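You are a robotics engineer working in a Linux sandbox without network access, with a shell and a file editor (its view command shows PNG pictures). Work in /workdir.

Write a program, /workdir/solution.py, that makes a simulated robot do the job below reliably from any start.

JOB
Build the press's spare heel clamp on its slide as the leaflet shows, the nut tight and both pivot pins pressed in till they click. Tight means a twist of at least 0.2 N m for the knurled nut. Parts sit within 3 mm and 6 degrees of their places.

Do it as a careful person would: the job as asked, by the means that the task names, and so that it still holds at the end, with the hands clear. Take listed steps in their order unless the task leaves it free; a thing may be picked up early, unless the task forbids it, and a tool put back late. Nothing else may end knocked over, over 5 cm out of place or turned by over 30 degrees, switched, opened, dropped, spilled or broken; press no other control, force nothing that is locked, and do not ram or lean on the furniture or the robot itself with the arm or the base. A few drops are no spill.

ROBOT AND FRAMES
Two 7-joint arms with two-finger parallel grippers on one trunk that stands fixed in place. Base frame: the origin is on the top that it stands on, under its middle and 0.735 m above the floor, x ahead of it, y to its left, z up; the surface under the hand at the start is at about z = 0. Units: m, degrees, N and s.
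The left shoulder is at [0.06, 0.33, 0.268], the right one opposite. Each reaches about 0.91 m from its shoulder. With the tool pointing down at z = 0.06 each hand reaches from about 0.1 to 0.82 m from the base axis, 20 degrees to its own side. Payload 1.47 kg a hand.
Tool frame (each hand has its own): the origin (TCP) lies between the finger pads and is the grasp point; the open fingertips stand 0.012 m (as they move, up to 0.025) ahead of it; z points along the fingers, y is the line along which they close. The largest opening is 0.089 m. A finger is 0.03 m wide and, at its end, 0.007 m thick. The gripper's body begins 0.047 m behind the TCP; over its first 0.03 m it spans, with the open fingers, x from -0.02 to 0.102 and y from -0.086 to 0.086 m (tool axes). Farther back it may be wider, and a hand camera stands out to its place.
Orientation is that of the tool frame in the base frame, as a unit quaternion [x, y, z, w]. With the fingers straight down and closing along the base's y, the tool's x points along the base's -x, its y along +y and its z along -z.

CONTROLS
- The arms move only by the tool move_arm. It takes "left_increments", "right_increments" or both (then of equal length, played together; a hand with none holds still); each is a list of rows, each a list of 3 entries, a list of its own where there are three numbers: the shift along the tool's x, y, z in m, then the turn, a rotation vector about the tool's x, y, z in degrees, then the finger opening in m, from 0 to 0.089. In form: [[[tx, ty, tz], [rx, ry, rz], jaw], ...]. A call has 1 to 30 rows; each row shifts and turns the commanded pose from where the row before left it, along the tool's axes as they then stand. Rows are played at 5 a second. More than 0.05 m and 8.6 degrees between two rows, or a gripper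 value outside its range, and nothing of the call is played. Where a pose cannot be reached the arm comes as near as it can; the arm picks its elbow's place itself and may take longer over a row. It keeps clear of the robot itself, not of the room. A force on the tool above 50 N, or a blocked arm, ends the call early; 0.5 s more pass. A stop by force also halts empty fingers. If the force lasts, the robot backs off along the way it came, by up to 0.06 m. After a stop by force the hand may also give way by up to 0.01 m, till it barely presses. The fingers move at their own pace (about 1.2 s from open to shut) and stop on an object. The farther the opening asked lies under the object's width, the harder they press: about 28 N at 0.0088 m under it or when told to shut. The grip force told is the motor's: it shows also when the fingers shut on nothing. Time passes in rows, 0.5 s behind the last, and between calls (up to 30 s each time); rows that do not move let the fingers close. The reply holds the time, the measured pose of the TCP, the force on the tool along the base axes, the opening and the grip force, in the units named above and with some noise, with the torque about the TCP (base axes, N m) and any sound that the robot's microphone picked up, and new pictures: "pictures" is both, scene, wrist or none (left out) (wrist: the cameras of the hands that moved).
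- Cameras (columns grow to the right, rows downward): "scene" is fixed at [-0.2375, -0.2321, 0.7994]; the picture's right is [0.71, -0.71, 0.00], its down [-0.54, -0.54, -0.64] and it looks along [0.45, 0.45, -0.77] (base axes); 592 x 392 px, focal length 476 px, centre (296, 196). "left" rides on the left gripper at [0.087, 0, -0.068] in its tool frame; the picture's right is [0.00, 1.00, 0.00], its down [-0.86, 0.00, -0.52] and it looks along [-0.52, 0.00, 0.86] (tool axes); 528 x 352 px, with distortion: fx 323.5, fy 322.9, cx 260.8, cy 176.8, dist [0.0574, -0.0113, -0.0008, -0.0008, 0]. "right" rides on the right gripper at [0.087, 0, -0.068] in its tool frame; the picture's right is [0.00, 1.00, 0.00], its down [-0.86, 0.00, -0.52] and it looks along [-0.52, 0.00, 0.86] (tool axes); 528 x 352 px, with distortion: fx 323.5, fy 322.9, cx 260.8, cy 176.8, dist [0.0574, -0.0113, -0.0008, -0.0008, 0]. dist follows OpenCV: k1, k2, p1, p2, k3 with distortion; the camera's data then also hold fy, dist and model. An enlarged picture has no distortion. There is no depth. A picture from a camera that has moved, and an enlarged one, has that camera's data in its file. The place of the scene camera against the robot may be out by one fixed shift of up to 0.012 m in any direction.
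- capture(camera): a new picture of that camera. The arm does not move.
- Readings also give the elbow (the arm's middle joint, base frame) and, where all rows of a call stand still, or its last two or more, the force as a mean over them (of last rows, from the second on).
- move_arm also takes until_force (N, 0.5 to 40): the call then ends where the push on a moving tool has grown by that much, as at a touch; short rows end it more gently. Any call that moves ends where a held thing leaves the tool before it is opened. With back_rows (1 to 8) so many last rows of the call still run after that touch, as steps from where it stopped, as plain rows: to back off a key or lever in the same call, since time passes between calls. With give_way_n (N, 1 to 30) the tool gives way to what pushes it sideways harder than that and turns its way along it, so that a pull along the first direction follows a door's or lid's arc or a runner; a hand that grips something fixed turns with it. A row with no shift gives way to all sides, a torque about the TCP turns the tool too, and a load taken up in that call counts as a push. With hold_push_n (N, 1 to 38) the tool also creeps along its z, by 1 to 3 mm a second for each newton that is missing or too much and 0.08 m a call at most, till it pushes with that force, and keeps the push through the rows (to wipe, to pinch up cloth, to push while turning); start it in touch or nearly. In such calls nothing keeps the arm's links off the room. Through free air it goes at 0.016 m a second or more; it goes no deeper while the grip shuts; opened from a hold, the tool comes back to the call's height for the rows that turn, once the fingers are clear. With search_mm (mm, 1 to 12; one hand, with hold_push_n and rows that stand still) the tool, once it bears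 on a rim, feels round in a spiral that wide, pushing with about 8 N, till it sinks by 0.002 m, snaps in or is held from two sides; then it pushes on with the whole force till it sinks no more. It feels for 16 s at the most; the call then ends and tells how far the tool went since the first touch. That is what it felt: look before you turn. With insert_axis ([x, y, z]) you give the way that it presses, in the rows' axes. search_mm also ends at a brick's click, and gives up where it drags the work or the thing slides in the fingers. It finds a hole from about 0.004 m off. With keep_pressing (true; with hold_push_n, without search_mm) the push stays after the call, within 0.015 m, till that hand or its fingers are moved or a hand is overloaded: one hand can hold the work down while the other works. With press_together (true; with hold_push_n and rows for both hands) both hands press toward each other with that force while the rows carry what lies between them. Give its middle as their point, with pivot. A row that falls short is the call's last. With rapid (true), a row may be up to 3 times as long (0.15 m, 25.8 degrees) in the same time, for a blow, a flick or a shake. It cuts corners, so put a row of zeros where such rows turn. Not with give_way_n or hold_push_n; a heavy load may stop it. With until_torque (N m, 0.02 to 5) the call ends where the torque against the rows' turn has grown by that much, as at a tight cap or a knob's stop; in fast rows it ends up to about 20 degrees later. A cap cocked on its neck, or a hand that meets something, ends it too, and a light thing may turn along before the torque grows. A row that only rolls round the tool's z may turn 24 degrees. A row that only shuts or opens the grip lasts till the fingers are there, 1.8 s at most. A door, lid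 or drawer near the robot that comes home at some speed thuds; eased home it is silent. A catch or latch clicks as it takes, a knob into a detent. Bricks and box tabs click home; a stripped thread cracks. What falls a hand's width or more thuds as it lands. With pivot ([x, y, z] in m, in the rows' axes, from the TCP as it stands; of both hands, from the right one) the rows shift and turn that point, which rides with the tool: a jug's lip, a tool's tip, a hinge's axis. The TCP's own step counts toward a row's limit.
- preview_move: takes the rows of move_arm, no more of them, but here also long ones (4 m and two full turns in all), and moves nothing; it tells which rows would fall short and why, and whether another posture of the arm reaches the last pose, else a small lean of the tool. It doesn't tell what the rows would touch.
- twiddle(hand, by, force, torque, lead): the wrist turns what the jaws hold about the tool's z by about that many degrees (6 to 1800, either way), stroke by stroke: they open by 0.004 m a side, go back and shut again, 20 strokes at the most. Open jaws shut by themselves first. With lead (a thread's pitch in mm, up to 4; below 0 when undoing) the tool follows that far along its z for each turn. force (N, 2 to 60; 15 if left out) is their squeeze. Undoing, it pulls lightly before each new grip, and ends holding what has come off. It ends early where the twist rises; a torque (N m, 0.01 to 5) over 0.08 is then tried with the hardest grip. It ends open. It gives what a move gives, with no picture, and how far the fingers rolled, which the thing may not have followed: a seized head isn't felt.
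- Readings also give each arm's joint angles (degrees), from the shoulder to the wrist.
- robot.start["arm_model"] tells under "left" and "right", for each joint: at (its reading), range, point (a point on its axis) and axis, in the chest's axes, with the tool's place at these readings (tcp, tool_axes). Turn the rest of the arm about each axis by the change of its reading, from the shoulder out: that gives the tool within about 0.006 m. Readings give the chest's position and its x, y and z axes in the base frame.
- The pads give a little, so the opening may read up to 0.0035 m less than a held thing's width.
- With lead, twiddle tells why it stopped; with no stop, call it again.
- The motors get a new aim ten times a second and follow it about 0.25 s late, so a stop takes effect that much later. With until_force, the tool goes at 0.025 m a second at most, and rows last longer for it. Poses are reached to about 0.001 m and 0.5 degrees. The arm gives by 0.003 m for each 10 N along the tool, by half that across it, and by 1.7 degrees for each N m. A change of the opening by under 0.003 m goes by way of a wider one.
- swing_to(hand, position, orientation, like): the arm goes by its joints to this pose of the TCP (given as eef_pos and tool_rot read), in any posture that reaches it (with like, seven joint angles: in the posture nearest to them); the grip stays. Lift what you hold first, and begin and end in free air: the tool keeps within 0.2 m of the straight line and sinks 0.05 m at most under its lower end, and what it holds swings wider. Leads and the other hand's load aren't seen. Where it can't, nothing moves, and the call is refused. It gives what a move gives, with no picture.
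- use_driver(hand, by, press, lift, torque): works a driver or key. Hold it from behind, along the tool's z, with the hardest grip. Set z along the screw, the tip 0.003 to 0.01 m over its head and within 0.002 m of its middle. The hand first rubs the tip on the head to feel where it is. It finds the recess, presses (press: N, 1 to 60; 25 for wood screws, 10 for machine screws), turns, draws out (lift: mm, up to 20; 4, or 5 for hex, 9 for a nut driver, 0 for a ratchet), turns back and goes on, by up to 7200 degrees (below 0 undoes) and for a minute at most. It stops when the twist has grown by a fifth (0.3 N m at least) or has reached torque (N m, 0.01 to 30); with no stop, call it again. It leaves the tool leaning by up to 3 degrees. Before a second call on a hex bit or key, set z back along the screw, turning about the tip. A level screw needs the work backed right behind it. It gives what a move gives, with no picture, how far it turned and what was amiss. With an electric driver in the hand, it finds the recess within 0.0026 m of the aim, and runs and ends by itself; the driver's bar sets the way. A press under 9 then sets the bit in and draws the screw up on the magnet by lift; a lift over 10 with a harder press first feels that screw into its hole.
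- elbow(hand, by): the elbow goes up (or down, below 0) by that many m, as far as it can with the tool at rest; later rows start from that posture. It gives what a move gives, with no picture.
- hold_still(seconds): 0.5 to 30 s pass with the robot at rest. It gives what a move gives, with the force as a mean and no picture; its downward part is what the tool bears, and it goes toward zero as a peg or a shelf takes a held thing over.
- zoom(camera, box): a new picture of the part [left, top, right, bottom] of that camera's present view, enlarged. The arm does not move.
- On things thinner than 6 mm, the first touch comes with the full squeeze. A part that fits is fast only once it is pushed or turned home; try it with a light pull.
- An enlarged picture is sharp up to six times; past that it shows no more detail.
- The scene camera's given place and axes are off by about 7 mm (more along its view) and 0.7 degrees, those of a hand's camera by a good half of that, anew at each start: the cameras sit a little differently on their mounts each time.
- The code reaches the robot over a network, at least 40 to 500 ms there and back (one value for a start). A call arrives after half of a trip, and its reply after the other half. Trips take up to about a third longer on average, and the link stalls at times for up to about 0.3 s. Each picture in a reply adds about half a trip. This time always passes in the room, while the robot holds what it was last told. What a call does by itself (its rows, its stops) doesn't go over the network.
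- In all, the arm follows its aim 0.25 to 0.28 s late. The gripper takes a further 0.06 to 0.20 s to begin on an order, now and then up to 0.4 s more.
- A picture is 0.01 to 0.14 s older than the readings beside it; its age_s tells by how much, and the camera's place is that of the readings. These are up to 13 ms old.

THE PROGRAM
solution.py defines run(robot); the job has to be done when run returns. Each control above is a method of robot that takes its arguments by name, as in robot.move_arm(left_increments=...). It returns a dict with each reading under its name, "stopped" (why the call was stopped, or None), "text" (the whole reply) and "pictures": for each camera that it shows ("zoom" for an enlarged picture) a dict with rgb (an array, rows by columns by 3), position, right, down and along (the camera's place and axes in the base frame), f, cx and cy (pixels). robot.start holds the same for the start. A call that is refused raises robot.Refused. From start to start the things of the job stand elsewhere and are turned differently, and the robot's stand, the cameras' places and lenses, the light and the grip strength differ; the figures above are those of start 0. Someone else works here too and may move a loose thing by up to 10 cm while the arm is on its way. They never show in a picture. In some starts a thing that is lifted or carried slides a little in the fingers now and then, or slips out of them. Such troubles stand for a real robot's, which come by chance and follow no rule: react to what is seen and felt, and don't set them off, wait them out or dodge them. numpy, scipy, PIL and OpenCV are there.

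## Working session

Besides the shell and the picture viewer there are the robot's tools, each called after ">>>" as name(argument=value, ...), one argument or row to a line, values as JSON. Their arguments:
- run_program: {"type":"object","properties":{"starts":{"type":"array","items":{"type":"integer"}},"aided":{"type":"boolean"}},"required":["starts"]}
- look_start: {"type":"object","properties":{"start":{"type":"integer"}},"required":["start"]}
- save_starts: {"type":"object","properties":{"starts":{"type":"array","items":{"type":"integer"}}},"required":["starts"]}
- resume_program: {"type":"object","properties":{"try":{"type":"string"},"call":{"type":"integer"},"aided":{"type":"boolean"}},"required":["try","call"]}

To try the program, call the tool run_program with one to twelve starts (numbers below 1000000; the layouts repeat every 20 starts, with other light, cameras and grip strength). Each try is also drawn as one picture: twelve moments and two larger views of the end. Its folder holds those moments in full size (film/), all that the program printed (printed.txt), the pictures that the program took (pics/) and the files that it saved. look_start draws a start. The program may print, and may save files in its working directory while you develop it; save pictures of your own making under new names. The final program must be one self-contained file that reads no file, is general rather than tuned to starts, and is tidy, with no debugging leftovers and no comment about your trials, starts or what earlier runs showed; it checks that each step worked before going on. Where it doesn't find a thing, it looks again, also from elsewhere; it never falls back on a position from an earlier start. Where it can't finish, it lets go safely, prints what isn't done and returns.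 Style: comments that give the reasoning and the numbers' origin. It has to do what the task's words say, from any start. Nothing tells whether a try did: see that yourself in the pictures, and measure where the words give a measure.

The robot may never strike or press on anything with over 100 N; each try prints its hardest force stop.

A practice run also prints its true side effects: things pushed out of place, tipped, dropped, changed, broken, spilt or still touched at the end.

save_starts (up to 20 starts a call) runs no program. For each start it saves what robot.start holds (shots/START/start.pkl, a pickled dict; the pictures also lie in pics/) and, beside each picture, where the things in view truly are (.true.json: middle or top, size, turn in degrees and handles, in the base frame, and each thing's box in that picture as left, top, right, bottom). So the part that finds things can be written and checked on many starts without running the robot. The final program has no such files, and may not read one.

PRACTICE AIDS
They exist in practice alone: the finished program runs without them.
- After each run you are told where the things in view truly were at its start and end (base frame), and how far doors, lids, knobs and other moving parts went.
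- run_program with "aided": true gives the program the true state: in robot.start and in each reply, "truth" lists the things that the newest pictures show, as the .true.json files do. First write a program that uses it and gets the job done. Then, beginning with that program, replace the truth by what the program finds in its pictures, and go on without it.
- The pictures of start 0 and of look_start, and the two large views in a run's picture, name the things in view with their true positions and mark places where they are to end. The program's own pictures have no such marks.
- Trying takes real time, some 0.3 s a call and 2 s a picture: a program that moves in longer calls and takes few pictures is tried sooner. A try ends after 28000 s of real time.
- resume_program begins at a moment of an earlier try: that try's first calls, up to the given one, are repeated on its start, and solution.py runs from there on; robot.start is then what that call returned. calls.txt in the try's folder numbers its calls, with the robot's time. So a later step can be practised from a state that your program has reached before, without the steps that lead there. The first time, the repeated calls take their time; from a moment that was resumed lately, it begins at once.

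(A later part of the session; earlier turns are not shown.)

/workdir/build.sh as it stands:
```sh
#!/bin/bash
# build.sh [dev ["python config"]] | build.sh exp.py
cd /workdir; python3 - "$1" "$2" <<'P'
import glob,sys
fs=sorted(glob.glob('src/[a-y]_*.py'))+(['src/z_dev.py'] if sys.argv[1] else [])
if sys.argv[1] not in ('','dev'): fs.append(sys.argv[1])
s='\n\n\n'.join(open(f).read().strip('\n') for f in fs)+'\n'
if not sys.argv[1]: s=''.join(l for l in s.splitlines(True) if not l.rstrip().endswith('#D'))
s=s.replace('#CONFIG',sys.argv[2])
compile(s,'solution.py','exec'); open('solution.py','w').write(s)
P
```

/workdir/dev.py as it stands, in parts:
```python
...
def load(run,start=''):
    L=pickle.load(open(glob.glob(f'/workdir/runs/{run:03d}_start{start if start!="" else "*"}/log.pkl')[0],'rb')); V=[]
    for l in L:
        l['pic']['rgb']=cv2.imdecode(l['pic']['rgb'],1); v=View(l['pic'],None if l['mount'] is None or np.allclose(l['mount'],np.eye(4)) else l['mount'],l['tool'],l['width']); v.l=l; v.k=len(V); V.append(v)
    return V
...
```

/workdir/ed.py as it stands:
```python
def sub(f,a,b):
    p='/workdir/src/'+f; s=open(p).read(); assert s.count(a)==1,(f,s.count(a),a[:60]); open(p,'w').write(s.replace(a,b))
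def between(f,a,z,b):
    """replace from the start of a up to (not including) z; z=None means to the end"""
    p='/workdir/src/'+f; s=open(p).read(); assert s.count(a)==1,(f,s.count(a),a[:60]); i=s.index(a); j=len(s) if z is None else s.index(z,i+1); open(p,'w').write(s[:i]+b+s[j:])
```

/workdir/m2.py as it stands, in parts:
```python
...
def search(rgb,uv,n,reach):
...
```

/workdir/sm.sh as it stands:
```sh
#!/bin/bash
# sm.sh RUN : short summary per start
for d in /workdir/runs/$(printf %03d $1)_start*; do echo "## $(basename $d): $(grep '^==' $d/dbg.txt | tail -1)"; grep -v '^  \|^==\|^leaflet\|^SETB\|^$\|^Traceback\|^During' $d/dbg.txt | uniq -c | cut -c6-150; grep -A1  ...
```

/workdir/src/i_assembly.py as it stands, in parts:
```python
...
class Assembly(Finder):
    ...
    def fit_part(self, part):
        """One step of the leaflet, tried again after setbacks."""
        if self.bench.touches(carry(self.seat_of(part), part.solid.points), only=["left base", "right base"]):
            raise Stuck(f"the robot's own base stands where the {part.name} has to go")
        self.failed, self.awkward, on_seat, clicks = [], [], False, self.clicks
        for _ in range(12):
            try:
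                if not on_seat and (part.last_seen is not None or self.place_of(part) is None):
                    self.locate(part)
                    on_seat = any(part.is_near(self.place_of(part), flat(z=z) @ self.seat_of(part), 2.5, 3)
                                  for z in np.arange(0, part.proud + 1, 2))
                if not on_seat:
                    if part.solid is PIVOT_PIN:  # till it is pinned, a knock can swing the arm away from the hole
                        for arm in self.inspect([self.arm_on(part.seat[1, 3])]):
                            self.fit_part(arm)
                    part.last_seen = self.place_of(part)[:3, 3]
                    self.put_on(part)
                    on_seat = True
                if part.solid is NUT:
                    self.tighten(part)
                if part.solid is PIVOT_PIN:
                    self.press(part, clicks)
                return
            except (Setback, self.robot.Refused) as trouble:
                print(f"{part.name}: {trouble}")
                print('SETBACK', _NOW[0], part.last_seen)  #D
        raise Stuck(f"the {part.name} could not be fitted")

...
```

```bash
cd /workdir && for s in 21 24 27 31; do echo "## $s $(grep -c hand_over runs/032_start$s/trace.txt)"; grep "examine" runs/032_start$s/dbg.txt | awk '{print $2,$3,$5,$7}' | head -12 | tr '\n' ';'; echo; done; grep -h -m14 -A1 "hand_over" runs/032_start2[14]/trace.txt | sed 's/head pan.*//' | cut -c1-200 | head -20; grep -h "  check" runs/032_start{21,24,27,31}/dbg.txt | head -40
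```

```text
## 21 6
9 red 0.16 (235.2,206.9,9.9,-8.9,tilt31);17 red 0.85 (212.5,272.4,18.3,-1.7,tilt91);21 red 0.93 (306.5,309.5,-0.0,-11.8,tilt2);25 red 0.94 (258.6,275.5,0.3,-16.4);32 green 0.84 (247.7,300.6,11.4,4.9,tilt90);37 green 0.89 (309.5,345.1,-0.0,-3.4);41 green 0.88 (231.7,33.9,31.6,-29.2,tilt155);47 green 0.91 (301.2,339.0,0.0,1.4);53 tie 0.32 (334.6,135.3,40.5,90.1,tilt8);56 tie 0.95 (394.8,88.3,-0.2,91.6,tilt2);59 tie 0.93 (395.5,88.1,-0.6,91.7,tilt5);62 tie 0.75 (394.7,88.2,0.1,92.0);
## 24 0
9 red 0.15 (235.0,-114.9,8.7,51.4,tilt24);12 red 0.91 (205.0,-55.8,0.3,42.5);16 red 0.91 (245.6,11.4,-0.2,42.3);19 red 0.17 (240.0,-116.5,6.0,48.2,tilt30);22 red 0.9 (209.8,-55.5,0.5,37.3);26 red 0.9 (249.7,15.6,-0.5,37.2);33 green 0.88 (239.8,-189.8,17.5,60.5);41 green 0.85 (239.9,-189.9,17.8,60.5);45 green 0.8 (169.5,6.0,0.1,175.3);49 green 0.84 (248.4,-63.8,25.4,153.1,tilt16);55 tie 0.19 (341.5,-101.4,15.2,127.3,tilt10);58 tie 0.88 (425.4,-80.9,0.6,146.9,tilt3);
## 27 0
9 red 0.22 (321.9,234.8,5.2,134.2,tilt18);12 red 0.81 (287.3,184.9,-0.4,125.4);16 red 0.93 (288.7,104.9,-0.3,125.4);20 red 0.92 (299.9,130.0,-0.2,177.5);27 green 0.89 (412.3,291.2,17.2,122.6);30 green 0.18 (423.5,334.4,6.1,135.4,tilt18);33 green 0.84 (428.5,303.7,24.1,103.4,tilt16);40 tie 0.97 (328.2,444.2,-0.3,20.6);43 tie 0.3 (306.3,343.8,30.1,-133.6,tilt15);46 tie 0.95 (327.1,442.3,-0.4,22.0);
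## 31 26
9 red 0.22 (236.4,-291.3,10.0,-10.0,tilt34);12 red 0.85 (185.3,-239.2,19.2,-137.4,tilt168);22 red 0.22 (240.4,-257.4,27.6,-144.2,tilt16);24 red 0.73 (187.0,-236.9,12.5,-24.1,tilt165);40 red 0.92 (303.2,-39.5,-0.3,30.7);44 red 0.87 (255.0,-241.7,13.4,44.3,tilt11);51 green 0.85 (257.4,-305.3,36.7,2.6,tilt7);55 green 0.83 (235.6,-342.2,21.7,9.9,tilt16);58 green 0.79 (235.8,-342.4,21.6,10.0,tilt15);61 green 0.85 (235.8,-342.4,21.9,9.9,tilt16);64 green 0.84 (235.8,-342.5,21.3,10.0,tilt15);67 green 0.73 (235.0,-342.6,20.5,10.0,tilt16);
232 preview_move r reaches<try_travel<hand_over 44
233 t422.2 r play<try_travel<hand_over  p[331.6 -21.2 197.9] F[0.2, 0.6, -3.3] M[-0.11, 0.02, 0.01] w24.2 q[  58    1  -44  158  104   86 -159] 
234 zoom r look<_look2<see_held 44
235 preview_move r reaches<try_travel<hand_over 45
236 t426.4 r play<try_travel<hand_over  p[400.1 -20.5 379.6] F[0.1, 0.2, -2.8] M[-0.1, 0.02, 0.02] w24.2 q[  58  -23  -39  143   91   65 -128] 
237 zoom r look<_look2<see_held 45
238 preview_move l reaches<try_travel<hand_over 46
239 t434.5 l play<try_travel<hand_over  p[396.3  94.3 339. ] F[0.3, 0.5, 0.1] M[0.03, 0.0, 0.02] w41.8 q[ -10  -14    7  148   90   95 -137] 
240 t436.0 l play<line<pick  p[399.2  58.7 339.3] F[-0.3, -0.1, -0.3] M[-0.02, 0.01, -0.04] w41.8 q[  -7  -13   11  147   95   90 -137] 
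  check 29 red arm 0.94 (0.3,0.2,-0.0,-0.0)
  check 51 green arm 0.8 (0.4,0.2,-0.1,-0.3)
  check 89 red arm 0.99 (-0.1,0.8,-0.1,-0.1)
  check 90 green arm 0.97 (-0.3,0.5,-0.1,-0.4)
  check 91 tie bar 0.36 (0.4,-2.0,0.0,0.0)
  check 93 tie bar 0.14 (-0.1,0.7,-0.0,-0.2)
  check 95 tie bar 0.38 (0.2,0.7,0.0,-0.1)
  check 30 red arm 0.95 (0.5,0.8,0.1,0.2)
  check 53 green arm 0.89 (1.0,-0.1,-0.1,-0.0)
  check 68 tie bar 0.93 (1.0,-2.1,0.1,-0.3)
  check 70 red arm 0.97 (1.4,1.5,-0.0,0.7)
  check 71 green arm 0.85 (1.3,1.2,-0.1,0.6)
  check 72 tie bar 0.93 (2.1,-1.9,0.0,-0.3)
  check 24 red arm 0.94 (-1.0,-0.7,-0.0,-0.3)
  check 37 green arm 0.93 (-0.6,0.2,-0.1,0.2)
  check 54 tie bar 0.99 (-1.7,-1.2,-0.0,0.1)
  check 56 red arm 0.97 (0.7,-0.9,-0.1,-0.6)
  check 57 green arm 0.72 (0.8,-0.0,-0.0,-0.9)
  check 58 tie bar 0.99 (-1.6,-1.5,-0.0,0.1)
  check 48 red arm 0.88 (0.2,0.1,-0.2,-0.0)
  check 176 red arm 0.44 (1.4,3.0,0.0,2.1)
  check 177 green arm 0.03 (-2.0,-1.3,0.0,-0.3)
  check 178 tie bar 0.39 (1.1,-2.4,0.0,-0.0)
  check 180 red arm 0.31 (1.5,2.0,-0.0,0.8)
  check 181 green arm 0.03 (-0.3,-2.5,0.0,-0.6)
  check 182 tie bar 0.4 (1.4,-4.9,-0.0,0.0)
  check 184 red arm 0.31 (1.9,1.7,0.0,0.1)
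  check 185 green arm 0.08 (0.7,-0.0,-0.0,1.2)
  check 186 tie bar 0.36 (0.8,-3.2,0.0,-0.0)
```

```bash
cd /workdir && python3 - <<'E'
import re
for s in (21,24,27,31):
    for l in open(f'runs/032_start{s}/trace.txt'):
        m=re.search(r'F\[(.*?)\]',l)
        if m:
            f=[float(x) for x in m.group(1).split(',')]
            if (f[0]**2+f[1]**2)**.5>4 or f[2]>6:
                if 'insert' not in l: print(s,l[:190].strip())
E
python3 why.py 32 21 2>&1 | grep -v stopover | cut -c1-250 | head; python3 - <<'E'
import pickle
for s in (21,31):
    S=pickle.load(open(f'/workdir/runs/032_start{s}/states.pkl','rb')); print([(i,x.get('step') or x.get('ks')) for i,x in enumerate(S) if len(x)>4][:22])
E
```

```text
## 21 3 red arm (212.5,272.4,23.6,-1.7,tilt91) 91 slide frame (-6.8,137.9,23.6,-1.8,tilt91) [('left', True, array([-11., 412., 330.,  24.]), array([ -2., -13.,  12., 114.,   3.,  79.,  22.])), ('right', False, array([ 73., 576., 142.,   7.]), array([
left picks [26, 27, 28, 29, 33, 35, 36, 37, 39, 46, 47, 48, 49, 50, 51, 53, 55] puts [0, 1, 2, 3, 4, 5, 6, 7, 8, 9, 10, 11, 12, 13, 14, 15]
right picks [27, 29, 33, 35, 39, 46, 47, 49, 51, 53, 55] puts [0, 1, 2, 3, 4, 5, 6, 7, 9, 11, 13, 15]
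  choose right 14.19 9.93 True [array([ 74., 620.,  50., -73.,   8.,   2.]), array([ 60., 401.,  44., -71.,  -5.,  41.])]
  time 8.6
[(0, 'red arm'), (1, [9, 15]), (2, [17, 18]), (4, [21, 22]), (5, [25, 26]), (6, 'green arm'), (7, [32, 33]), (10, [37, 38]), (11, [41, 42]), (13, [47, 48]), (14, 'tie bar'), (15, [53, 54]), (16, [56, 57]), (34, [59, 60]), (52, [62, 63]), (70, [65, 66]), (88, [68, 69]), (106, [71, 72]), (124, [74, 75]), (142, [77, 78]), (160, [80, 81]), (178, [83, 84])]
[(0, 'red arm'), (1, [9, 10]), (2, [12, 18]), (4, [22, 23]), (5, [24, 25]), (7, [40, 41]), (8, [44, 45]), (9, 'green arm'), (10, [51, 52]), (11, [55, 56]), (29, [58, 59]), (47, [61, 62]), (65, [64, 65]), (83, [67, 68]), (101, [70, 71]), (119, [73, 74]), (137, [76, 77]), (155, [79, 80]), (173, [82, 83]), (191, 'tie bar'), (192, [85, 86]), (193, [88, 89])]
```

```bash
cd /workdir && python3 - <<'E'
from ed import *
sub('i_assembly.py','''        self.failed, self.awkward, on_seat, clicks = [], [], False, self.clicks
        for _ in range(12):''','''        self.failed, self.awkward, troubles, on_seat, clicks = [], [], [], False, self.clicks
        while all(troubles.count(trouble) < 5 for trouble in troubles):''')
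sub('i_assembly.py','''                print(f"{part.name}: {trouble}")
''','''                print(f"{part.name}: {trouble}")
                troubles.append(str(trouble)[:30])  # its kind, without any figures that follow
''')
sub('i_assembly.py','tried again after setbacks."""','tried again after setbacks till the same one keeps coming back."""')
E
./build.sh dev
```

```text
(no output)
```

>>> run_program(
  starts=[40,41,42,44,47,49,52,53,54,55,57],
)

```text
start 40: the program ran to its end; ended at 776 s after 322 calls; force stops 0; side effects: none; picture: runs/033_start40/film.png
truly, at the start (base frame, m): height ring middle [0.233, -0.069, 0.006], turned 167.0 degrees; last pin middle [0.103, -0.1, 0.038], turned -165.0 degrees; heel band middle [0.219, 0.454, 0.018], turned -105.0 degrees; clamp arm middle [0.28, 0.231, 0.014], turned -98.0 degrees; clamp arm middle [0.273, 0.337, 0.014], turned -88.0 degrees; tie bar middle [0.315, -0.106, 0.005], turned -86.0 degrees; knurled nut middle [0.265, -0.141, 0.009], turned -143.0 degrees; pivot pin middle [0.089, -0.049, 0.024], turned -165.0 degrees; pivot pin middle [0.116, -0.15, 0.024], turned -165.0 degrees; heel clamp leaflet middle [0.537, 0.017, 0.133], turned -105.0 degrees; cedar heel block middle [0.292, -0.256, 0.025], turned 4.0 degrees
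truly, at the end (base frame, m): height ring middle [0.221, 0.085, 0.024], turned 159.0 degrees; last pin middle [0.22, 0.085, 0.04], turned -171.0 degrees; heel band middle [0.242, 0.084, 0.036], turned -88.0 degrees; clamp arm middle [0.258, 0.147, 0.032], turned -90.0 degrees; clamp arm middle [0.259, 0.024, 0.032], turned -87.0 degrees; tie bar middle [0.315, -0.106, 0.005], turned -86.0 degrees; knurled nut middle [0.291, 0.085, 0.037], turned -141.0 degrees; pivot pin middle [0.089, -0.049, 0.024], turned -165.0 degrees; pivot pin middle [0.116, -0.15, 0.024], turned -165.0 degrees; shoe tree leaflet middle [0.519, -0.47, 0.133], turned -90.0 degrees; cedar toe block middle [0.299, -0.549, 0.026], turned -168.0 degrees; cedar side wing middle [0.194, -0.571, 0.024], turned -43.0 degrees; brass tube middle [0.214, -0.39, 0.018], turned 180.0 degrees; tube rest middle [0.195, -0.39, 0.009], turned -90.0 degrees; brass tube middle [0.174, -0.39, 0.018], turned 180.0 degrees; cedar heel block middle [0.292, -0.256, 0.025], turned 4.0 degrees

start 41: the program ran to its end; ended at 632 s after 287 calls; force stops 0; side effects: none; picture: runs/033_start41/film.png
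truly, at the start (base frame, m): height ring middle [0.227, -0.015, 0.006], turned 175.0 degrees; last pin middle [0.118, -0.077, 0.038], turned -150.0 degrees; heel band middle [0.196, 0.477, 0.018], turned -88.0 degrees; clamp arm middle [0.229, 0.302, 0.014], turned -95.0 degrees; clamp arm middle [0.31, 0.382, 0.014], turned -93.0 degrees; tie bar middle [0.32, -0.074, 0.005], turned -74.0 degrees; knurled nut middle [0.214, -0.077, 0.009], turned 157.0 degrees; pivot pin middle [0.092, -0.032, 0.024], turned -150.0 degrees; pivot pin middle [0.144, -0.123, 0.024], turned -150.0 degrees; heel clamp leaflet middle [0.502, 0.032, 0.133], turned -91.0 degrees; cedar heel block middle [0.292, -0.206, 0.025], turned 4.0 degrees; pin block middle [0.118, -0.077, 0.014], turned -60.0 degrees
truly, at the end (base frame, m): height ring middle [0.221, 0.135, 0.024], turned 178.0 degrees; last pin middle [0.22, 0.135, 0.04], turned -144.0 degrees; heel band middle [0.242, 0.134, 0.036], turned -89.0 degrees; clamp arm middle [0.259, 0.199, 0.032], turned -88.0 degrees; clamp arm middle [0.258, 0.073, 0.032], turned -88.0 degrees; tie bar middle [0.329, 0.138, 0.035], turned -91.0 degrees; knurled nut middle [0.291, 0.135, 0.037], turned 174.0 degrees; pivot pin middle [0.24, 0.067, 0.026], turned 166.0 degrees; pivot pin middle [0.24, 0.203, 0.026], turned -123.0 degrees; shoe tree leaflet middle [0.519, -0.42, 0.133], turned -90.0 degrees; heel clamp leaflet middle [0.502, 0.032, 0.133], turned -91.0 degrees; cedar toe block middle [0.299, -0.499, 0.026], turned -168.0 degrees; cedar side wing middle [0.194, -0.521, 0.024], turned -43.0 degrees; brass tube middle [0.214, -0.34, 0.018], turned 180.0 degrees; tube rest middle [0.195, -0.34, 0.009], turned -90.0 degrees;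 brass tube middle [0.174, -0.34, 0.018], turned 180.0 degrees

start 42: the program ran to its end; ended at 711 s after 301 calls; force stops 0; side effects: none; picture: runs/033_start42/film.png
truly, at the start (base frame, m): height ring middle [0.234, -0.01, 0.006], turned -161.0 degrees; last pin middle [0.138, -0.091, 0.038], turned 161.0 degrees; heel band middle [0.215, 0.52, 0.018], turned -102.0 degrees; clamp arm middle [0.261, 0.326, 0.014], turned -91.0 degrees; clamp arm middle [0.314, 0.397, 0.014], turned -85.0 degrees; tie bar middle [0.385, -0.007, 0.005], turned -93.0 degrees; knurled nut middle [0.325, -0.041, 0.009], turned 144.0 degrees; pivot pin middle [0.155, -0.042, 0.024], turned 161.0 degrees; pivot pin middle [0.12, -0.14, 0.024], turned 161.0 degrees; heel clamp leaflet middle [0.545, 0.192, 0.133], turned -88.0 degrees; cedar heel block middle [0.292, -0.206, 0.025], turned 4.0 degrees
truly, at the end (base frame, m): height ring middle [0.22, 0.135, 0.024], turned -163.0 degrees; last pin middle [0.22, 0.135, 0.04], turned 136.0 degrees; heel band middle [0.243, 0.134, 0.036], turned -89.0 degrees; clamp arm middle [0.259, 0.197, 0.032], turned -90.0 degrees; clamp arm middle [0.259, 0.072, 0.032], turned -89.0 degrees; tie bar middle [0.329, 0.135, 0.035], turned -90.0 degrees; knurled nut middle [0.291, 0.135, 0.037], turned 164.0 degrees; pivot pin middle [0.24, 0.067, 0.026], turned 169.0 degrees; pivot pin middle [0.24, 0.203, 0.026], turned 136.0 degrees; heel clamp leaflet middle [0.545, 0.192, 0.133], turned -88.0 degrees; shoe tree leaflet middle [0.519, -0.42, 0.133], turned -90.0 degrees; cedar toe block middle [0.298, -0.499, 0.026], turned -168.0 degrees; cedar side wing middle [0.194, -0.522, 0.024], turned -43.0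 degrees; brass tube middle [0.214, -0.34, 0.018], turned 180.0 degrees; tube rest middle [0.195, -0.34, 0.009], turned -90.0 degrees; brass tube middle [0.174, -0.34, 0.018], turned 180.0 degrees

start 44: the program ran to its end; ended at 771 s after 349 calls; force stops 0; side effects: none; picture: runs/033_start44/film.png
truly, at the start (base frame, m): height ring middle [0.374, -0.276, 0.006], turned -153.0 degrees; last pin middle [0.28, -0.356, 0.038], turned -135.0 degrees; heel band middle [0.157, 0.157, 0.018], turned -21.0 degrees; clamp arm middle [0.242, 0.018, 0.014], turned -53.0 degrees; clamp arm middle [0.104, -0.104, 0.014], turned -42.0 degrees; tie bar middle [0.501, -0.137, 0.005], turned -22.0 degrees; knurled nut middle [0.456, -0.343, 0.009], turned -121.0 degrees; brass tube middle [0.576, -0.541, 0.018], turned -135.0 degrees; brass tube middle [0.604, -0.513, 0.018], turned -135.0 degrees; heel clamp leaflet middle [0.582, 0.012, 0.133], turned -49.0 degrees; tube rest middle [0.591, -0.527, 0.009], turned -45.0 degrees; cedar heel block middle [0.564, -0.363, 0.025], turned 49.0 degrees; pin block middle [0.28, -0.356, 0.014], turned -45.0 degrees; cedar side wing middle [0.718, -0.656, 0.024], turned 2.0 degrees; cedar toe block middle [0.776, -0.566, 0.026], turned -123.0 degrees
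truly, at the end (base frame, m): height ring middle [0.273, -0.173, 0.024], turned -137.0 degrees; last pin middle [0.272, -0.173, 0.04], turned -129.0 degrees; heel band middle [0.289, -0.158, 0.036], turned -45.0 degrees; clamp arm middle [0.256, -0.102, 0.032], turned -45.0 degrees; clamp arm middle [0.344, -0.19, 0.032], turned -45.0 degrees; tie bar middle [0.349, -0.098, 0.035], turned -45.0 degrees; knurled nut middle [0.322, -0.123, 0.037], turned -100.0 degrees; pivot pin middle [0.238, -0.111, 0.026], turned -54.0 degrees; pivot pin middle [0.335, -0.207, 0.026], turned -131.0 degrees; heel clamp leaflet middle [0.582, 0.012, 0.133], turned -49.0 degrees

start 47: the program ran to its end; ended at 566 s after 290 calls; force stops 0; side effects: none; picture: runs/033_start47/film.png
truly, at the start (base frame, m): height ring middle [0.495, 0.437, 0.006], turned -67.0 degrees; last pin middle [0.59, 0.325, 0.038], turned -79.0 degrees; heel band middle [0.19, -0.029, 0.018], turned 56.0 degrees; clamp arm middle [0.263, 0.174, 0.014], turned 53.0 degrees; clamp arm middle [0.178, 0.131, 0.014], turned 34.0 degrees; tie bar middle [0.371, 0.494, 0.005], turned 21.0 degrees; knurled nut middle [0.422, 0.43, 0.009], turned -33.0 degrees; pivot pin middle [0.539, 0.315, 0.024], turned -79.0 degrees; pivot pin middle [0.641, 0.335, 0.024], turned -79.0 degrees; heel clamp leaflet middle [0.215, 0.59, 0.133], turned 47.0 degrees; cedar heel block middle [0.575, 0.564, 0.025], turned 139.0 degrees; pin block middle [0.59, 0.325, 0.014], turned 11.0 degrees
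truly, at the end (base frame, m): height ring middle [0.385, 0.272, 0.024], turned -65.0 degrees; last pin middle [0.385, 0.273, 0.04], turned -79.0 degrees; heel band middle [0.369, 0.288, 0.036], turned 45.0 degrees; clamp arm middle [0.314, 0.256, 0.032], turned 45.0 degrees; clamp arm middle [0.402, 0.344, 0.032], turned 45.0 degrees; tie bar middle [0.309, 0.349, 0.035], turned 45.0 degrees; knurled nut middle [0.335, 0.323, 0.037], turned -126.0 degrees; pivot pin middle [0.323, 0.238, 0.026], turned -68.0 degrees; pivot pin middle [0.419, 0.335, 0.026], turned -37.0 degrees; heel clamp leaflet middle [0.215, 0.59, 0.133], turned 47.0 degrees; shoe care box middle [0.282, -0.517, 0.015], turned 135.0 degrees; blue polish tin middle [0.579, -0.616, 0.015], turned 132.0 degrees; shoe tree leaflet middle [0.566, 0.876, 0.133], turned 45.0 degrees; black polish tin middle [0.512, -0.697, 0.015], turned 122.0 degrees

start 49: the program ran to its end; ended at 620 s after 307 calls; force stops 0; side effects: none; picture: runs/033_start49/film.png
truly, at the start (base frame, m): height ring middle [0.275, -0.062, 0.006], turned 180.0 degrees; last pin middle [0.108, -0.104, 0.038], turned -156.0 degrees; heel band middle [0.297, 0.437, 0.018], turned -96.0 degrees; clamp arm middle [0.124, 0.223, 0.014], turned -75.0 degrees; clamp arm middle [0.315, 0.331, 0.014], turned -77.0 degrees; tie bar middle [0.38, -0.065, 0.005], turned -99.0 degrees; knurled nut middle [0.277, -0.125, 0.009], turned 162.0 degrees; pivot pin middle [0.087, -0.057, 0.024], turned -156.0 degrees; pivot pin middle [0.13, -0.152, 0.024], turned -156.0 degrees; heel clamp leaflet middle [0.56, -0.005, 0.133], turned -79.0 degrees; cedar heel block middle [0.292, -0.256, 0.025], turned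 4.0 degrees
truly, at the end (base frame, m): height ring middle [0.221, 0.085, 0.024], turned 175.0 degrees; last pin middle [0.22, 0.085, 0.04], turned -154.0 degrees; heel band middle [0.244, 0.085, 0.036], turned -89.0 degrees; clamp arm middle [0.259, 0.148, 0.032], turned -89.0 degrees; clamp arm middle [0.259, 0.023, 0.032], turned -90.0 degrees; tie bar middle [0.329, 0.085, 0.035], turned -90.0 degrees; knurled nut middle [0.291, 0.085, 0.037], turned -160.0 degrees; pivot pin middle [0.24, 0.017, 0.026], turned -30.0 degrees; pivot pin middle [0.24, 0.153, 0.026], turned 116.0 degrees; shoe tree leaflet middle [0.519, -0.47, 0.133], turned -90.0 degrees; cedar toe block middle [0.299, -0.549, 0.026], turned -168.0 degrees; cedar side wing middle [0.194, -0.571, 0.024], turned -43.0 degrees; brass tube middle [0.214, -0.39, 0.018], turned 180.0 degrees; tube rest middle [0.195, -0.39, 0.009], turned -90.0 degrees; brass tube middle [0.174, -0.39, 0.018], turned 180.0 degrees; cedar heel block middle [0.292, -0.256, 0.025], turned 4.0 degrees

start 52: the program ran to its end; ended at 589 s after 287 calls; force stops 0; side effects: none; picture: runs/033_start52/film.png
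truly, at the start (base frame, m): height ring middle [0.26, -0.015, 0.006], turned 165.0 degrees; last pin middle [0.108, -0.001, 0.038], turned -159.0 degrees; heel band middle [0.337, 0.481, 0.018], turned -95.0 degrees; clamp arm middle [0.253, 0.316, 0.014], turned -102.0 degrees; clamp arm middle [0.233, 0.391, 0.014], turned -92.0 degrees; tie bar middle [0.334, -0.072, 0.005], turned -78.0 degrees; knurled nut middle [0.236, -0.083, 0.009], turned 159.0 degrees; pivot pin middle [0.09, 0.048, 0.024], turned -159.0 degrees; pivot pin middle [0.127, -0.049, 0.024], turned -159.0 degrees; heel clamp leaflet middle [0.521, 0.193, 0.133], turned -98.0 degrees; cedar heel block middle [0.292, -0.206, 0.025], turned 4.0 degrees; pin block middle [0.108, -0.001, 0.014], turned -69.0 degrees
truly, at the end (base frame, m): height ring middle [0.221, 0.135, 0.024], turned 164.0 degrees; last pin middle [0.22, 0.135, 0.04], turned -179.0 degrees; heel band middle [0.243, 0.135, 0.036], turned -90.0 degrees; clamp arm middle [0.259, 0.198, 0.032], turned -90.0 degrees; clamp arm middle [0.259, 0.073, 0.032], turned -89.0 degrees; tie bar middle [0.329, 0.136, 0.035], turned -90.0 degrees; knurled nut middle [0.291, 0.135, 0.037], turned -164.0 degrees; pivot pin middle [0.24, 0.067, 0.026], turned -114.0 degrees; pivot pin middle [0.24, 0.203, 0.026], turned 170.0 degrees; heel clamp leaflet middle [0.521, 0.193, 0.133], turned -98.0 degrees; shoe tree leaflet middle [0.519, -0.42, 0.133], turned -90.0 degrees; cedar toe block middle [0.298, -0.499, 0.026], turned -168.0 degrees; cedar side wing middle [0.194, -0.522, 0.024], turned -43.0 degrees; brass tube middle [0.214, -0.34, 0.018], turned 180.0 degrees; tube rest middle [0.195, -0.34, 0.009], turned -90.0 degrees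; brass tube middle [0.174, -0.34, 0.018], turned 180.0 degrees

start 53: the program ran to its end; ended at 117 s after 67 calls; force stops 0; side effects: none; picture: runs/033_start53/film.png
truly, at the start (base frame, m): height ring middle [0.21, -0.459, 0.006], turned 176.0 degrees; last pin middle [0.072, -0.509, 0.038], turned -164.0 degrees; heel band middle [0.179, 0.036, 0.018], turned -109.0 degrees; clamp arm middle [0.292, -0.165, 0.014], turned -115.0 degrees; clamp arm middle [0.099, -0.138, 0.014], turned -66.0 degrees; tie bar middle [0.3, -0.469, 0.005], turned -109.0 degrees; knurled nut middle [0.186, -0.523, 0.009], turned -156.0 degrees; pivot pin middle [0.058, -0.459, 0.024], turned -164.0 degrees; pivot pin middle [0.086, -0.559, 0.024], turned -164.0 degrees; brass tube middle [0.124, -0.79, 0.018], turned 180.0 degrees; brass tube middle [0.164, -0.79, 0.018], turned 180.0 degrees; tube rest middle [0.145, -0.79, 0.009], turned -90.0 degrees; cedar heel block middle [0.242, -0.656, 0.025], turned 4.0 degrees; pin block middle [0.072, -0.509, 0.014], turned -74.0 degrees; cedar side wing middle [0.144, -0.971, 0.024], turned -43.0 degrees; cedar toe block middle [0.248, -0.949, 0.026], turned -168.0 degrees
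truly, at the end (base frame, m): height ring middle [0.17, -0.316, 0.024], turned -127.0 degrees; last pin middle [0.169, -0.315, 0.04], turned -68.0 degrees; heel band middle [0.179, 0.036, 0.018], turned -109.0 degrees; clamp arm middle [0.292, -0.165, 0.014], turned -115.0 degrees; clamp arm middle [0.099, -0.138, 0.014], turned -66.0 degrees; tie bar middle [0.3, -0.469, 0.005], turned -109.0 degrees; knurled nut middle [0.186, -0.523, 0.009], turned -156.0 degrees; pivot pin middle [0.058, -0.459, 0.024], turned -164.0 degrees; pivot pin middle [0.086, -0.559, 0.024], turned -164.0 degrees; cedar heel block middle [0.242, -0.656, 0.025], turned 4.0 degrees; brass tube middle [0.164, -0.79, 0.018], turned 180.0 degrees; brass tube middle [0.124, -0.79, 0.018], turned 180.0 degrees; tube rest middle [0.145, -0.79, 0.009], turned -90.0 degrees; pin block middle [0.072, -0.509, 0.014], turned -74.0 degrees; shoe tree leaflet middle [0.468, -0.87, 0.133], turned -90.0 degrees

start 54: the program ran to its end; ended at 851 s after 461 calls; force stops 0; side effects: none; picture: runs/033_start54/film.png
truly, at the start (base frame, m): height ring middle [0.221, -0.422, 0.006], turned -178.0 degrees; last pin middle [0.14, -0.467, 0.038], turned 160.0 degrees; heel band middle [0.235, 0.078, 0.018], turned -85.0 degrees; clamp arm middle [0.158, -0.111, 0.014], turned -87.0 degrees; clamp arm middle [0.346, -0.072, 0.014], turned -87.0 degrees; tie bar middle [0.328, -0.473, 0.005], turned -97.0 degrees; knurled nut middle [0.247, -0.501, 0.009], turned 162.0 degrees; pivot pin middle [0.157, -0.418, 0.024], turned 160.0 degrees; pivot pin middle [0.122, -0.516, 0.024], turned 160.0 degrees; brass tube middle [0.174, -0.74, 0.018], turned 180.0 degrees;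 brass tube middle [0.214, -0.74, 0.018], turned 180.0 degrees; tube rest middle [0.195, -0.74, 0.009], turned -90.0 degrees; cedar side wing middle [0.194, -0.921, 0.024], turned -43.0 degrees; cedar heel block middle [0.292, -0.606, 0.025], turned 4.0 degrees; cedar toe block middle [0.299, -0.899, 0.026], turned -168.0 degrees; pin block middle [0.14, -0.467, 0.014], turned -110.0 degrees
truly, at the end (base frame, m): height ring middle [0.22, -0.264, 0.024], turned -126.0 degrees; last pin middle [0.22, -0.265, 0.04], turned -146.0 degrees; heel band middle [0.242, -0.266, 0.036], turned -90.0 degrees; clamp arm middle [0.259, -0.202, 0.032], turned -89.0 degrees; clamp arm middle [0.259, -0.328, 0.032], turned -91.0 degrees; tie bar middle [0.328, -0.473, 0.005], turned -97.0 degrees; knurled nut middle [0.291, -0.265, 0.037], turned -159.0 degrees; pivot pin middle [0.24, -0.333, 0.026], turned -162.0 degrees; brass tube middle [0.174, -0.74, 0.018], turned 180.0 degrees; tube rest middle [0.195, -0.74, 0.009], turned -90.0 degrees; brass tube middle [0.214, -0.74, 0.018], turned 180.0 degrees

start 55: the program ran to its end; ended at 634 s after 284 calls; force stops 0; side effects: none; picture: runs/033_start55/film.png
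truly, at the start (base frame, m): height ring middle [0.421, -0.337, 0.006], turned -157.0 degrees; last pin middle [0.389, -0.443, 0.038], turned -118.0 degrees; heel band middle [0.161, 0.037, 0.018], turned -43.0 degrees; clamp arm middle [0.245, -0.054, 0.014], turned -54.0 degrees; clamp arm middle [0.082, -0.163, 0.014], turned -31.0 degrees; tie bar middle [0.485, -0.302, 0.005], turned -39.0 degrees; knurled nut middle [0.522, -0.268, 0.009], turned -137.0 degrees; pivot pin middle [0.344, -0.419, 0.024], turned -118.0 degrees; pivot pin middle [0.435, -0.468, 0.024], turned -118.0 degrees; heel clamp leaflet middle [0.517, 0.022, 0.133], turned -31.0 degrees; pin block middle [0.389, -0.443, 0.014], turned -28.0 degrees; cedar heel block middle [0.564, -0.434, 0.025], turned 49.0 degrees
truly, at the end (base frame, m): height ring middle [0.272, -0.243, 0.024], turned -153.0 degrees; last pin middle [0.272, -0.244, 0.04], turned -116.0 degrees; heel band middle [0.288, -0.227, 0.036], turned -45.0 degrees; clamp arm middle [0.255, -0.172, 0.032], turned -44.0 degrees; clamp arm middle [0.343, -0.261, 0.032], turned -44.0 degrees; tie bar middle [0.347, -0.167, 0.035], turned -45.0 degrees; knurled nut middle [0.322, -0.194, 0.037], turned -136.0 degrees; pivot pin middle [0.238, -0.182, 0.026], turned -133.0 degrees; pivot pin middle [0.335, -0.278, 0.026], turned -94.0 degrees; heel clamp leaflet middle [0.517, 0.022, 0.133], turned -31.0 degrees

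start 57: the program ran to its end; ended at 521 s after 357 calls; force stops 0; side effects: none; picture: runs/033_start57/film.png
truly, at the start (base frame, m): height ring middle [0.267, -0.515, 0.006], turned 179.0 degrees; last pin middle [0.156, -0.596, 0.038], turned 151.0 degrees; heel band middle [0.15, -0.015, 0.018], turned -87.0 degrees; clamp arm middle [0.157, -0.216, 0.014], turned -96.0 degrees; clamp arm middle [0.142, -0.13, 0.014], turned -101.0 degrees; tie bar middle [0.319, -0.561, 0.005], turned -92.0 degrees; knurled nut middle [0.259, -0.582, 0.009], turned -160.0 degrees; pivot pin middle [0.181, -0.551, 0.024], turned 151.0 degrees; pivot pin middle [0.13, -0.642, 0.024], turned 151.0 degrees; brass tube middle [0.174, -0.84, 0.018], turned 180.0 degrees; pin block middle [0.156, -0.596, 0.014], turned -119.0 degrees; brass tube middle [0.214, -0.84, 0.018], turned 180.0 degrees; tube rest middle [0.195, -0.84, 0.009], turned -90.0 degrees; cedar heel block middle [0.292, -0.706, 0.025], turned 4.0 degrees
truly, at the end (base frame, m): height ring middle [0.219, -0.365, 0.024], turned -113.0 degrees; last pin middle [0.22, -0.365, 0.04], turned -150.0 degrees; heel band middle [0.243, -0.365, 0.036], turned -90.0 degrees; clamp arm middle [0.072, -0.164, 0.014], turned -97.0 degrees; clamp arm middle [0.142, -0.13, 0.014], turned -101.0 degrees; tie bar middle [0.319, -0.561, 0.005], turned -92.0 degrees; knurled nut middle [0.291, -0.365, 0.037], turned -126.0 degrees; pivot pin middle [0.181, -0.551, 0.024], turned 151.0 degrees; pivot pin middle [0.13, -0.642, 0.024], turned 151.0 degrees; brass tube middle [0.174, -0.84, 0.018], turned 180.0 degrees; pin block middle [0.156, -0.596, 0.014], turned -119.0 degrees; tube rest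 middle [0.195, -0.84, 0.009], turned -90.0 degrees; brass tube middle [0.214, -0.84, 0.018], turned 180.0 degrees; cedar heel block middle [0.292, -0.706, 0.025], turned 4.0 degrees
```

```bash
cd /workdir && ./sm.sh 33
```

```text
## 033_start40: == green arm 521.5
 1 heel band: it slipped out of the fingers
 1 green arm: it slipped out of the fingers
 5 green arm: it lay awkwardly and had to be moved first
 1 Stopped: the green arm could not be fitted.
 1 Not done: green arm, red arm's pivot pin, green arm's pivot pin, tie bar.
## 033_start41: == end 612.0
 1 tie bar: it does not sit in its place
 1 Not done: tie bar.
## 033_start42: == end 691.9
 1 tie bar: there is no free way to its seat
 1 The heel clamp is built.
## 033_start44: == end 750.5
 1 tie bar: the fingers did not shut on it
 1 tie bar: it slipped out of the fingers
 1 The heel clamp is built.
## 033_start47: == end 548.6
 1 height ring: the fingers did not shut on it
 1 The heel clamp is built.
## 033_start49: == end 603.9
 1 red arm: it lay awkwardly and had to be moved first
 1 The heel clamp is built.
## 033_start52: == end 573.9
 1 The heel clamp is built.
## 033_start53: == heel band 112.2
 1 Stopped: the robot's own base stands where the heel band has to go.
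 1 Not done: heel band, knurled nut, red arm, green arm, red arm's pivot pin, green arm's pivot pin, tie bar.
## 033_start54: == tie bar 752.2
 1 last pin: it slipped out of the fingers
 1 red arm: the fingers did not shut on it
 1 red arm: it lay awkwardly and had to be moved first
 3 red arm's pivot pin: the fingers did not shut on it
 5 tie bar: neither hand can get hold of it
 1 Stopped: the tie bar could not be fitted.
 1 Not done: tie bar.
## 033_start55: == end 613.2
 1 knurled nut: the fingers did not shut on it
 1 The heel clamp is built.
## 033_start57: == red arm 373.3
 1 red arm: the fingers did not shut on it
 1 Stopped: the red arm was not found.
 1 Not done: red arm, green arm, red arm's pivot pin, green arm's pivot pin, tie bar.
```

```bash
cd /workdir && p(){ echo "#### $1"; awk "/== $2/{f=1} f" runs/033_start$1/dbg.txt | sed 's/head pan.*| //; s/array//g' | cut -c1-190 | head -$3; }; p 40 "green arm " 34; p 41 "tie bar" 30
```

```text
#### 40
== green arm 521.5
  STATE 6
  choose left 2.11 2.11 True [([  0., 224.,  27.,   5.,   0.,   0.]), ([-56., 376.,  45.,  60.,   0.,   0.])]
  sight 33 green arm 0.8 (254.2,331.0,0.0,2.2)
  grip 532.1 23.9 27.7 miss [-0.4 -0.1  0.1] [ 0.2 -1.2  0.7]
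  held 34 0.83 [ 0.1 -0.4  0.4] [-0.2 -1.1  0.1] 23.9
  down [-0.2  0.1  6.1] [ 0.2 -0.2 -3.7]
  search [4.4 2.4 3.9] [ 2.5 -7.7  4.9] : [0.0045, 0.0024, -0.0019]
  SOUND 215 567.8 play<try_travel<bring [263.9  20.5  62.2] stopped in row 8 (left hand): the held thing left the tool
green arm: it slipped out of the fingers
SETBACK 568.9 [263.5  20.9  62.3]
  examine 35 green arm 0.44 (239.7,16.5,18.0,0.1) (238.6,25.0,14.6,10.1,tilt6)
  STATE 7
  cands 37 [(0.88, '(239.9,24.3,18.0,10.5)'), (0.52, '(237.3,30.2,-0.0,10.3)'), (0.48, '(278.4,33.9,14.9,-178.9,tilt90)')]
  examine 38 green arm 0.92 (239.9,24.3,18.0,10.5) (239.5,24.3,17.4,10.6)
  STATE 8
  stopover (239.7,16.5,18.0,0.1) True
  choose left 9.33 9.33 True [([ -46.,  391.,   48., -119.,  -17.,   10.]), ([ -48.,  411.,   48., -128.,  -16.,   12.])]
  sight 40 green arm 0.91 (239.1,24.1,18.0,10.6)
  grip 611.6 19.5 28.0 miss [ 0.6  0.3 -0.5] [ 1.  -1.2  0.2]
green arm: it lay awkwardly and had to be moved first
SETBACK 623.5 [357.8  30.3 114.2]
  examine 41 green arm 0.91 (239.7,16.5,18.0,0.1) (240.4,19.9,17.8,4.3)
  STATE 9
  stopover (239.7,16.5,18.0,0.1) True
  choose left 2.14 2.14 True [([-53., 381.,  45.,  61.,   0.,   0.]), ([-53., 386.,  45.,  57.,   0.,   0.])]
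  sight 43 green arm 0.88 (240.7,19.7,18.0,4.3)
  grip 646.8 22.4 27.7 miss [0.  0.5 0.9] [-0.1  0.   1.3]
green arm: it lay awkwardly and had to be moved first
SETBACK 659.6 [288.3  18.2 115.7]
  examine 44 green arm 0.87 (239.7,16.5,18.0,0.1) (240.1,19.3,17.7,3.6)
  STATE 10
  stopover (239.7,16.5,18.0,0.1) True
  choose left 2.13 2.13 True [([-53., 382.,  45.,  60.,   0.,   0.]), ([-53., 386.,  45.,  57.,   0.,   0.])]
#### 41
== tie bar 579.5
  STATE 8
  choose left 1.83 1.83 True [([-56., 455.,  27., -18.,   0.,   0.]), ([-32., 317.,  57., -59.,   0.,   0.])]
  sight 39 tie bar 0.97 (319.9,-74.1,0.0,106.1)
  grip 588.9 19.9 27.8 miss [-0.1  0.4 -1.1] [ 0.2  0.5 -0.3]
  held 40 0.97 [ 0.2  0.3 -0.6] [ 0.1 -0.1 -0.1] 19.9
  down [ 0.3 -0.3 13.4] [-0.3 -0.2 -1.6]
  search [0.2 0.1 0.5] [ 0.6 -0.1 -1.6] : [-0.0001, 0.0008, -0.0115] | stopped in row 3 (left hand): it sank and bears again, or is held from two sides
  check 41 tie bar 0.97 (3.6,-0.9,0.0,-0.4)
tie bar: it does not sit in its place
SETBACK 604.0 [328.7 162.3  58.4]
  examine 42 tie bar 0.95 (327.8,135.3,30.0,90.0) (328.7,138.1,30.5,89.5)
  STATE 9
== end 612.0
  check 45 height ring 0.99 (0.6,0.0,0.0,-0.5)
  check 46 last pin 0.97 (0.4,0.1,-0.0,0.0)
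  check 47 heel band 0.98 (-0.6,-0.0,0.0,0.5)
  check 48 knurled nut 0.97 (-0.0,0.6,2.3,-0.0)
  check 49 red arm 0.98 (0.7,0.9,-0.0,1.6)
  check 50 green arm 0.96 (0.1,0.8,-0.0,1.5)
  check 51 red arm's pivot pin 0.97 (0.3,0.6,0.0,-0.0)
  check 52 green arm's pivot pin 0.97 (0.4,-0.5,-1.8,0.0)
  check 53 tie bar 0.98 (3.3,-1.3,0.1,-0.5)
  check 55 tie bar 0.99 (2.9,-1.3,0.0,-0.5)
  check 57 tie bar 0.94 (2.8,-1.2,-0.0,-0.5)
Not done: tie bar.
```

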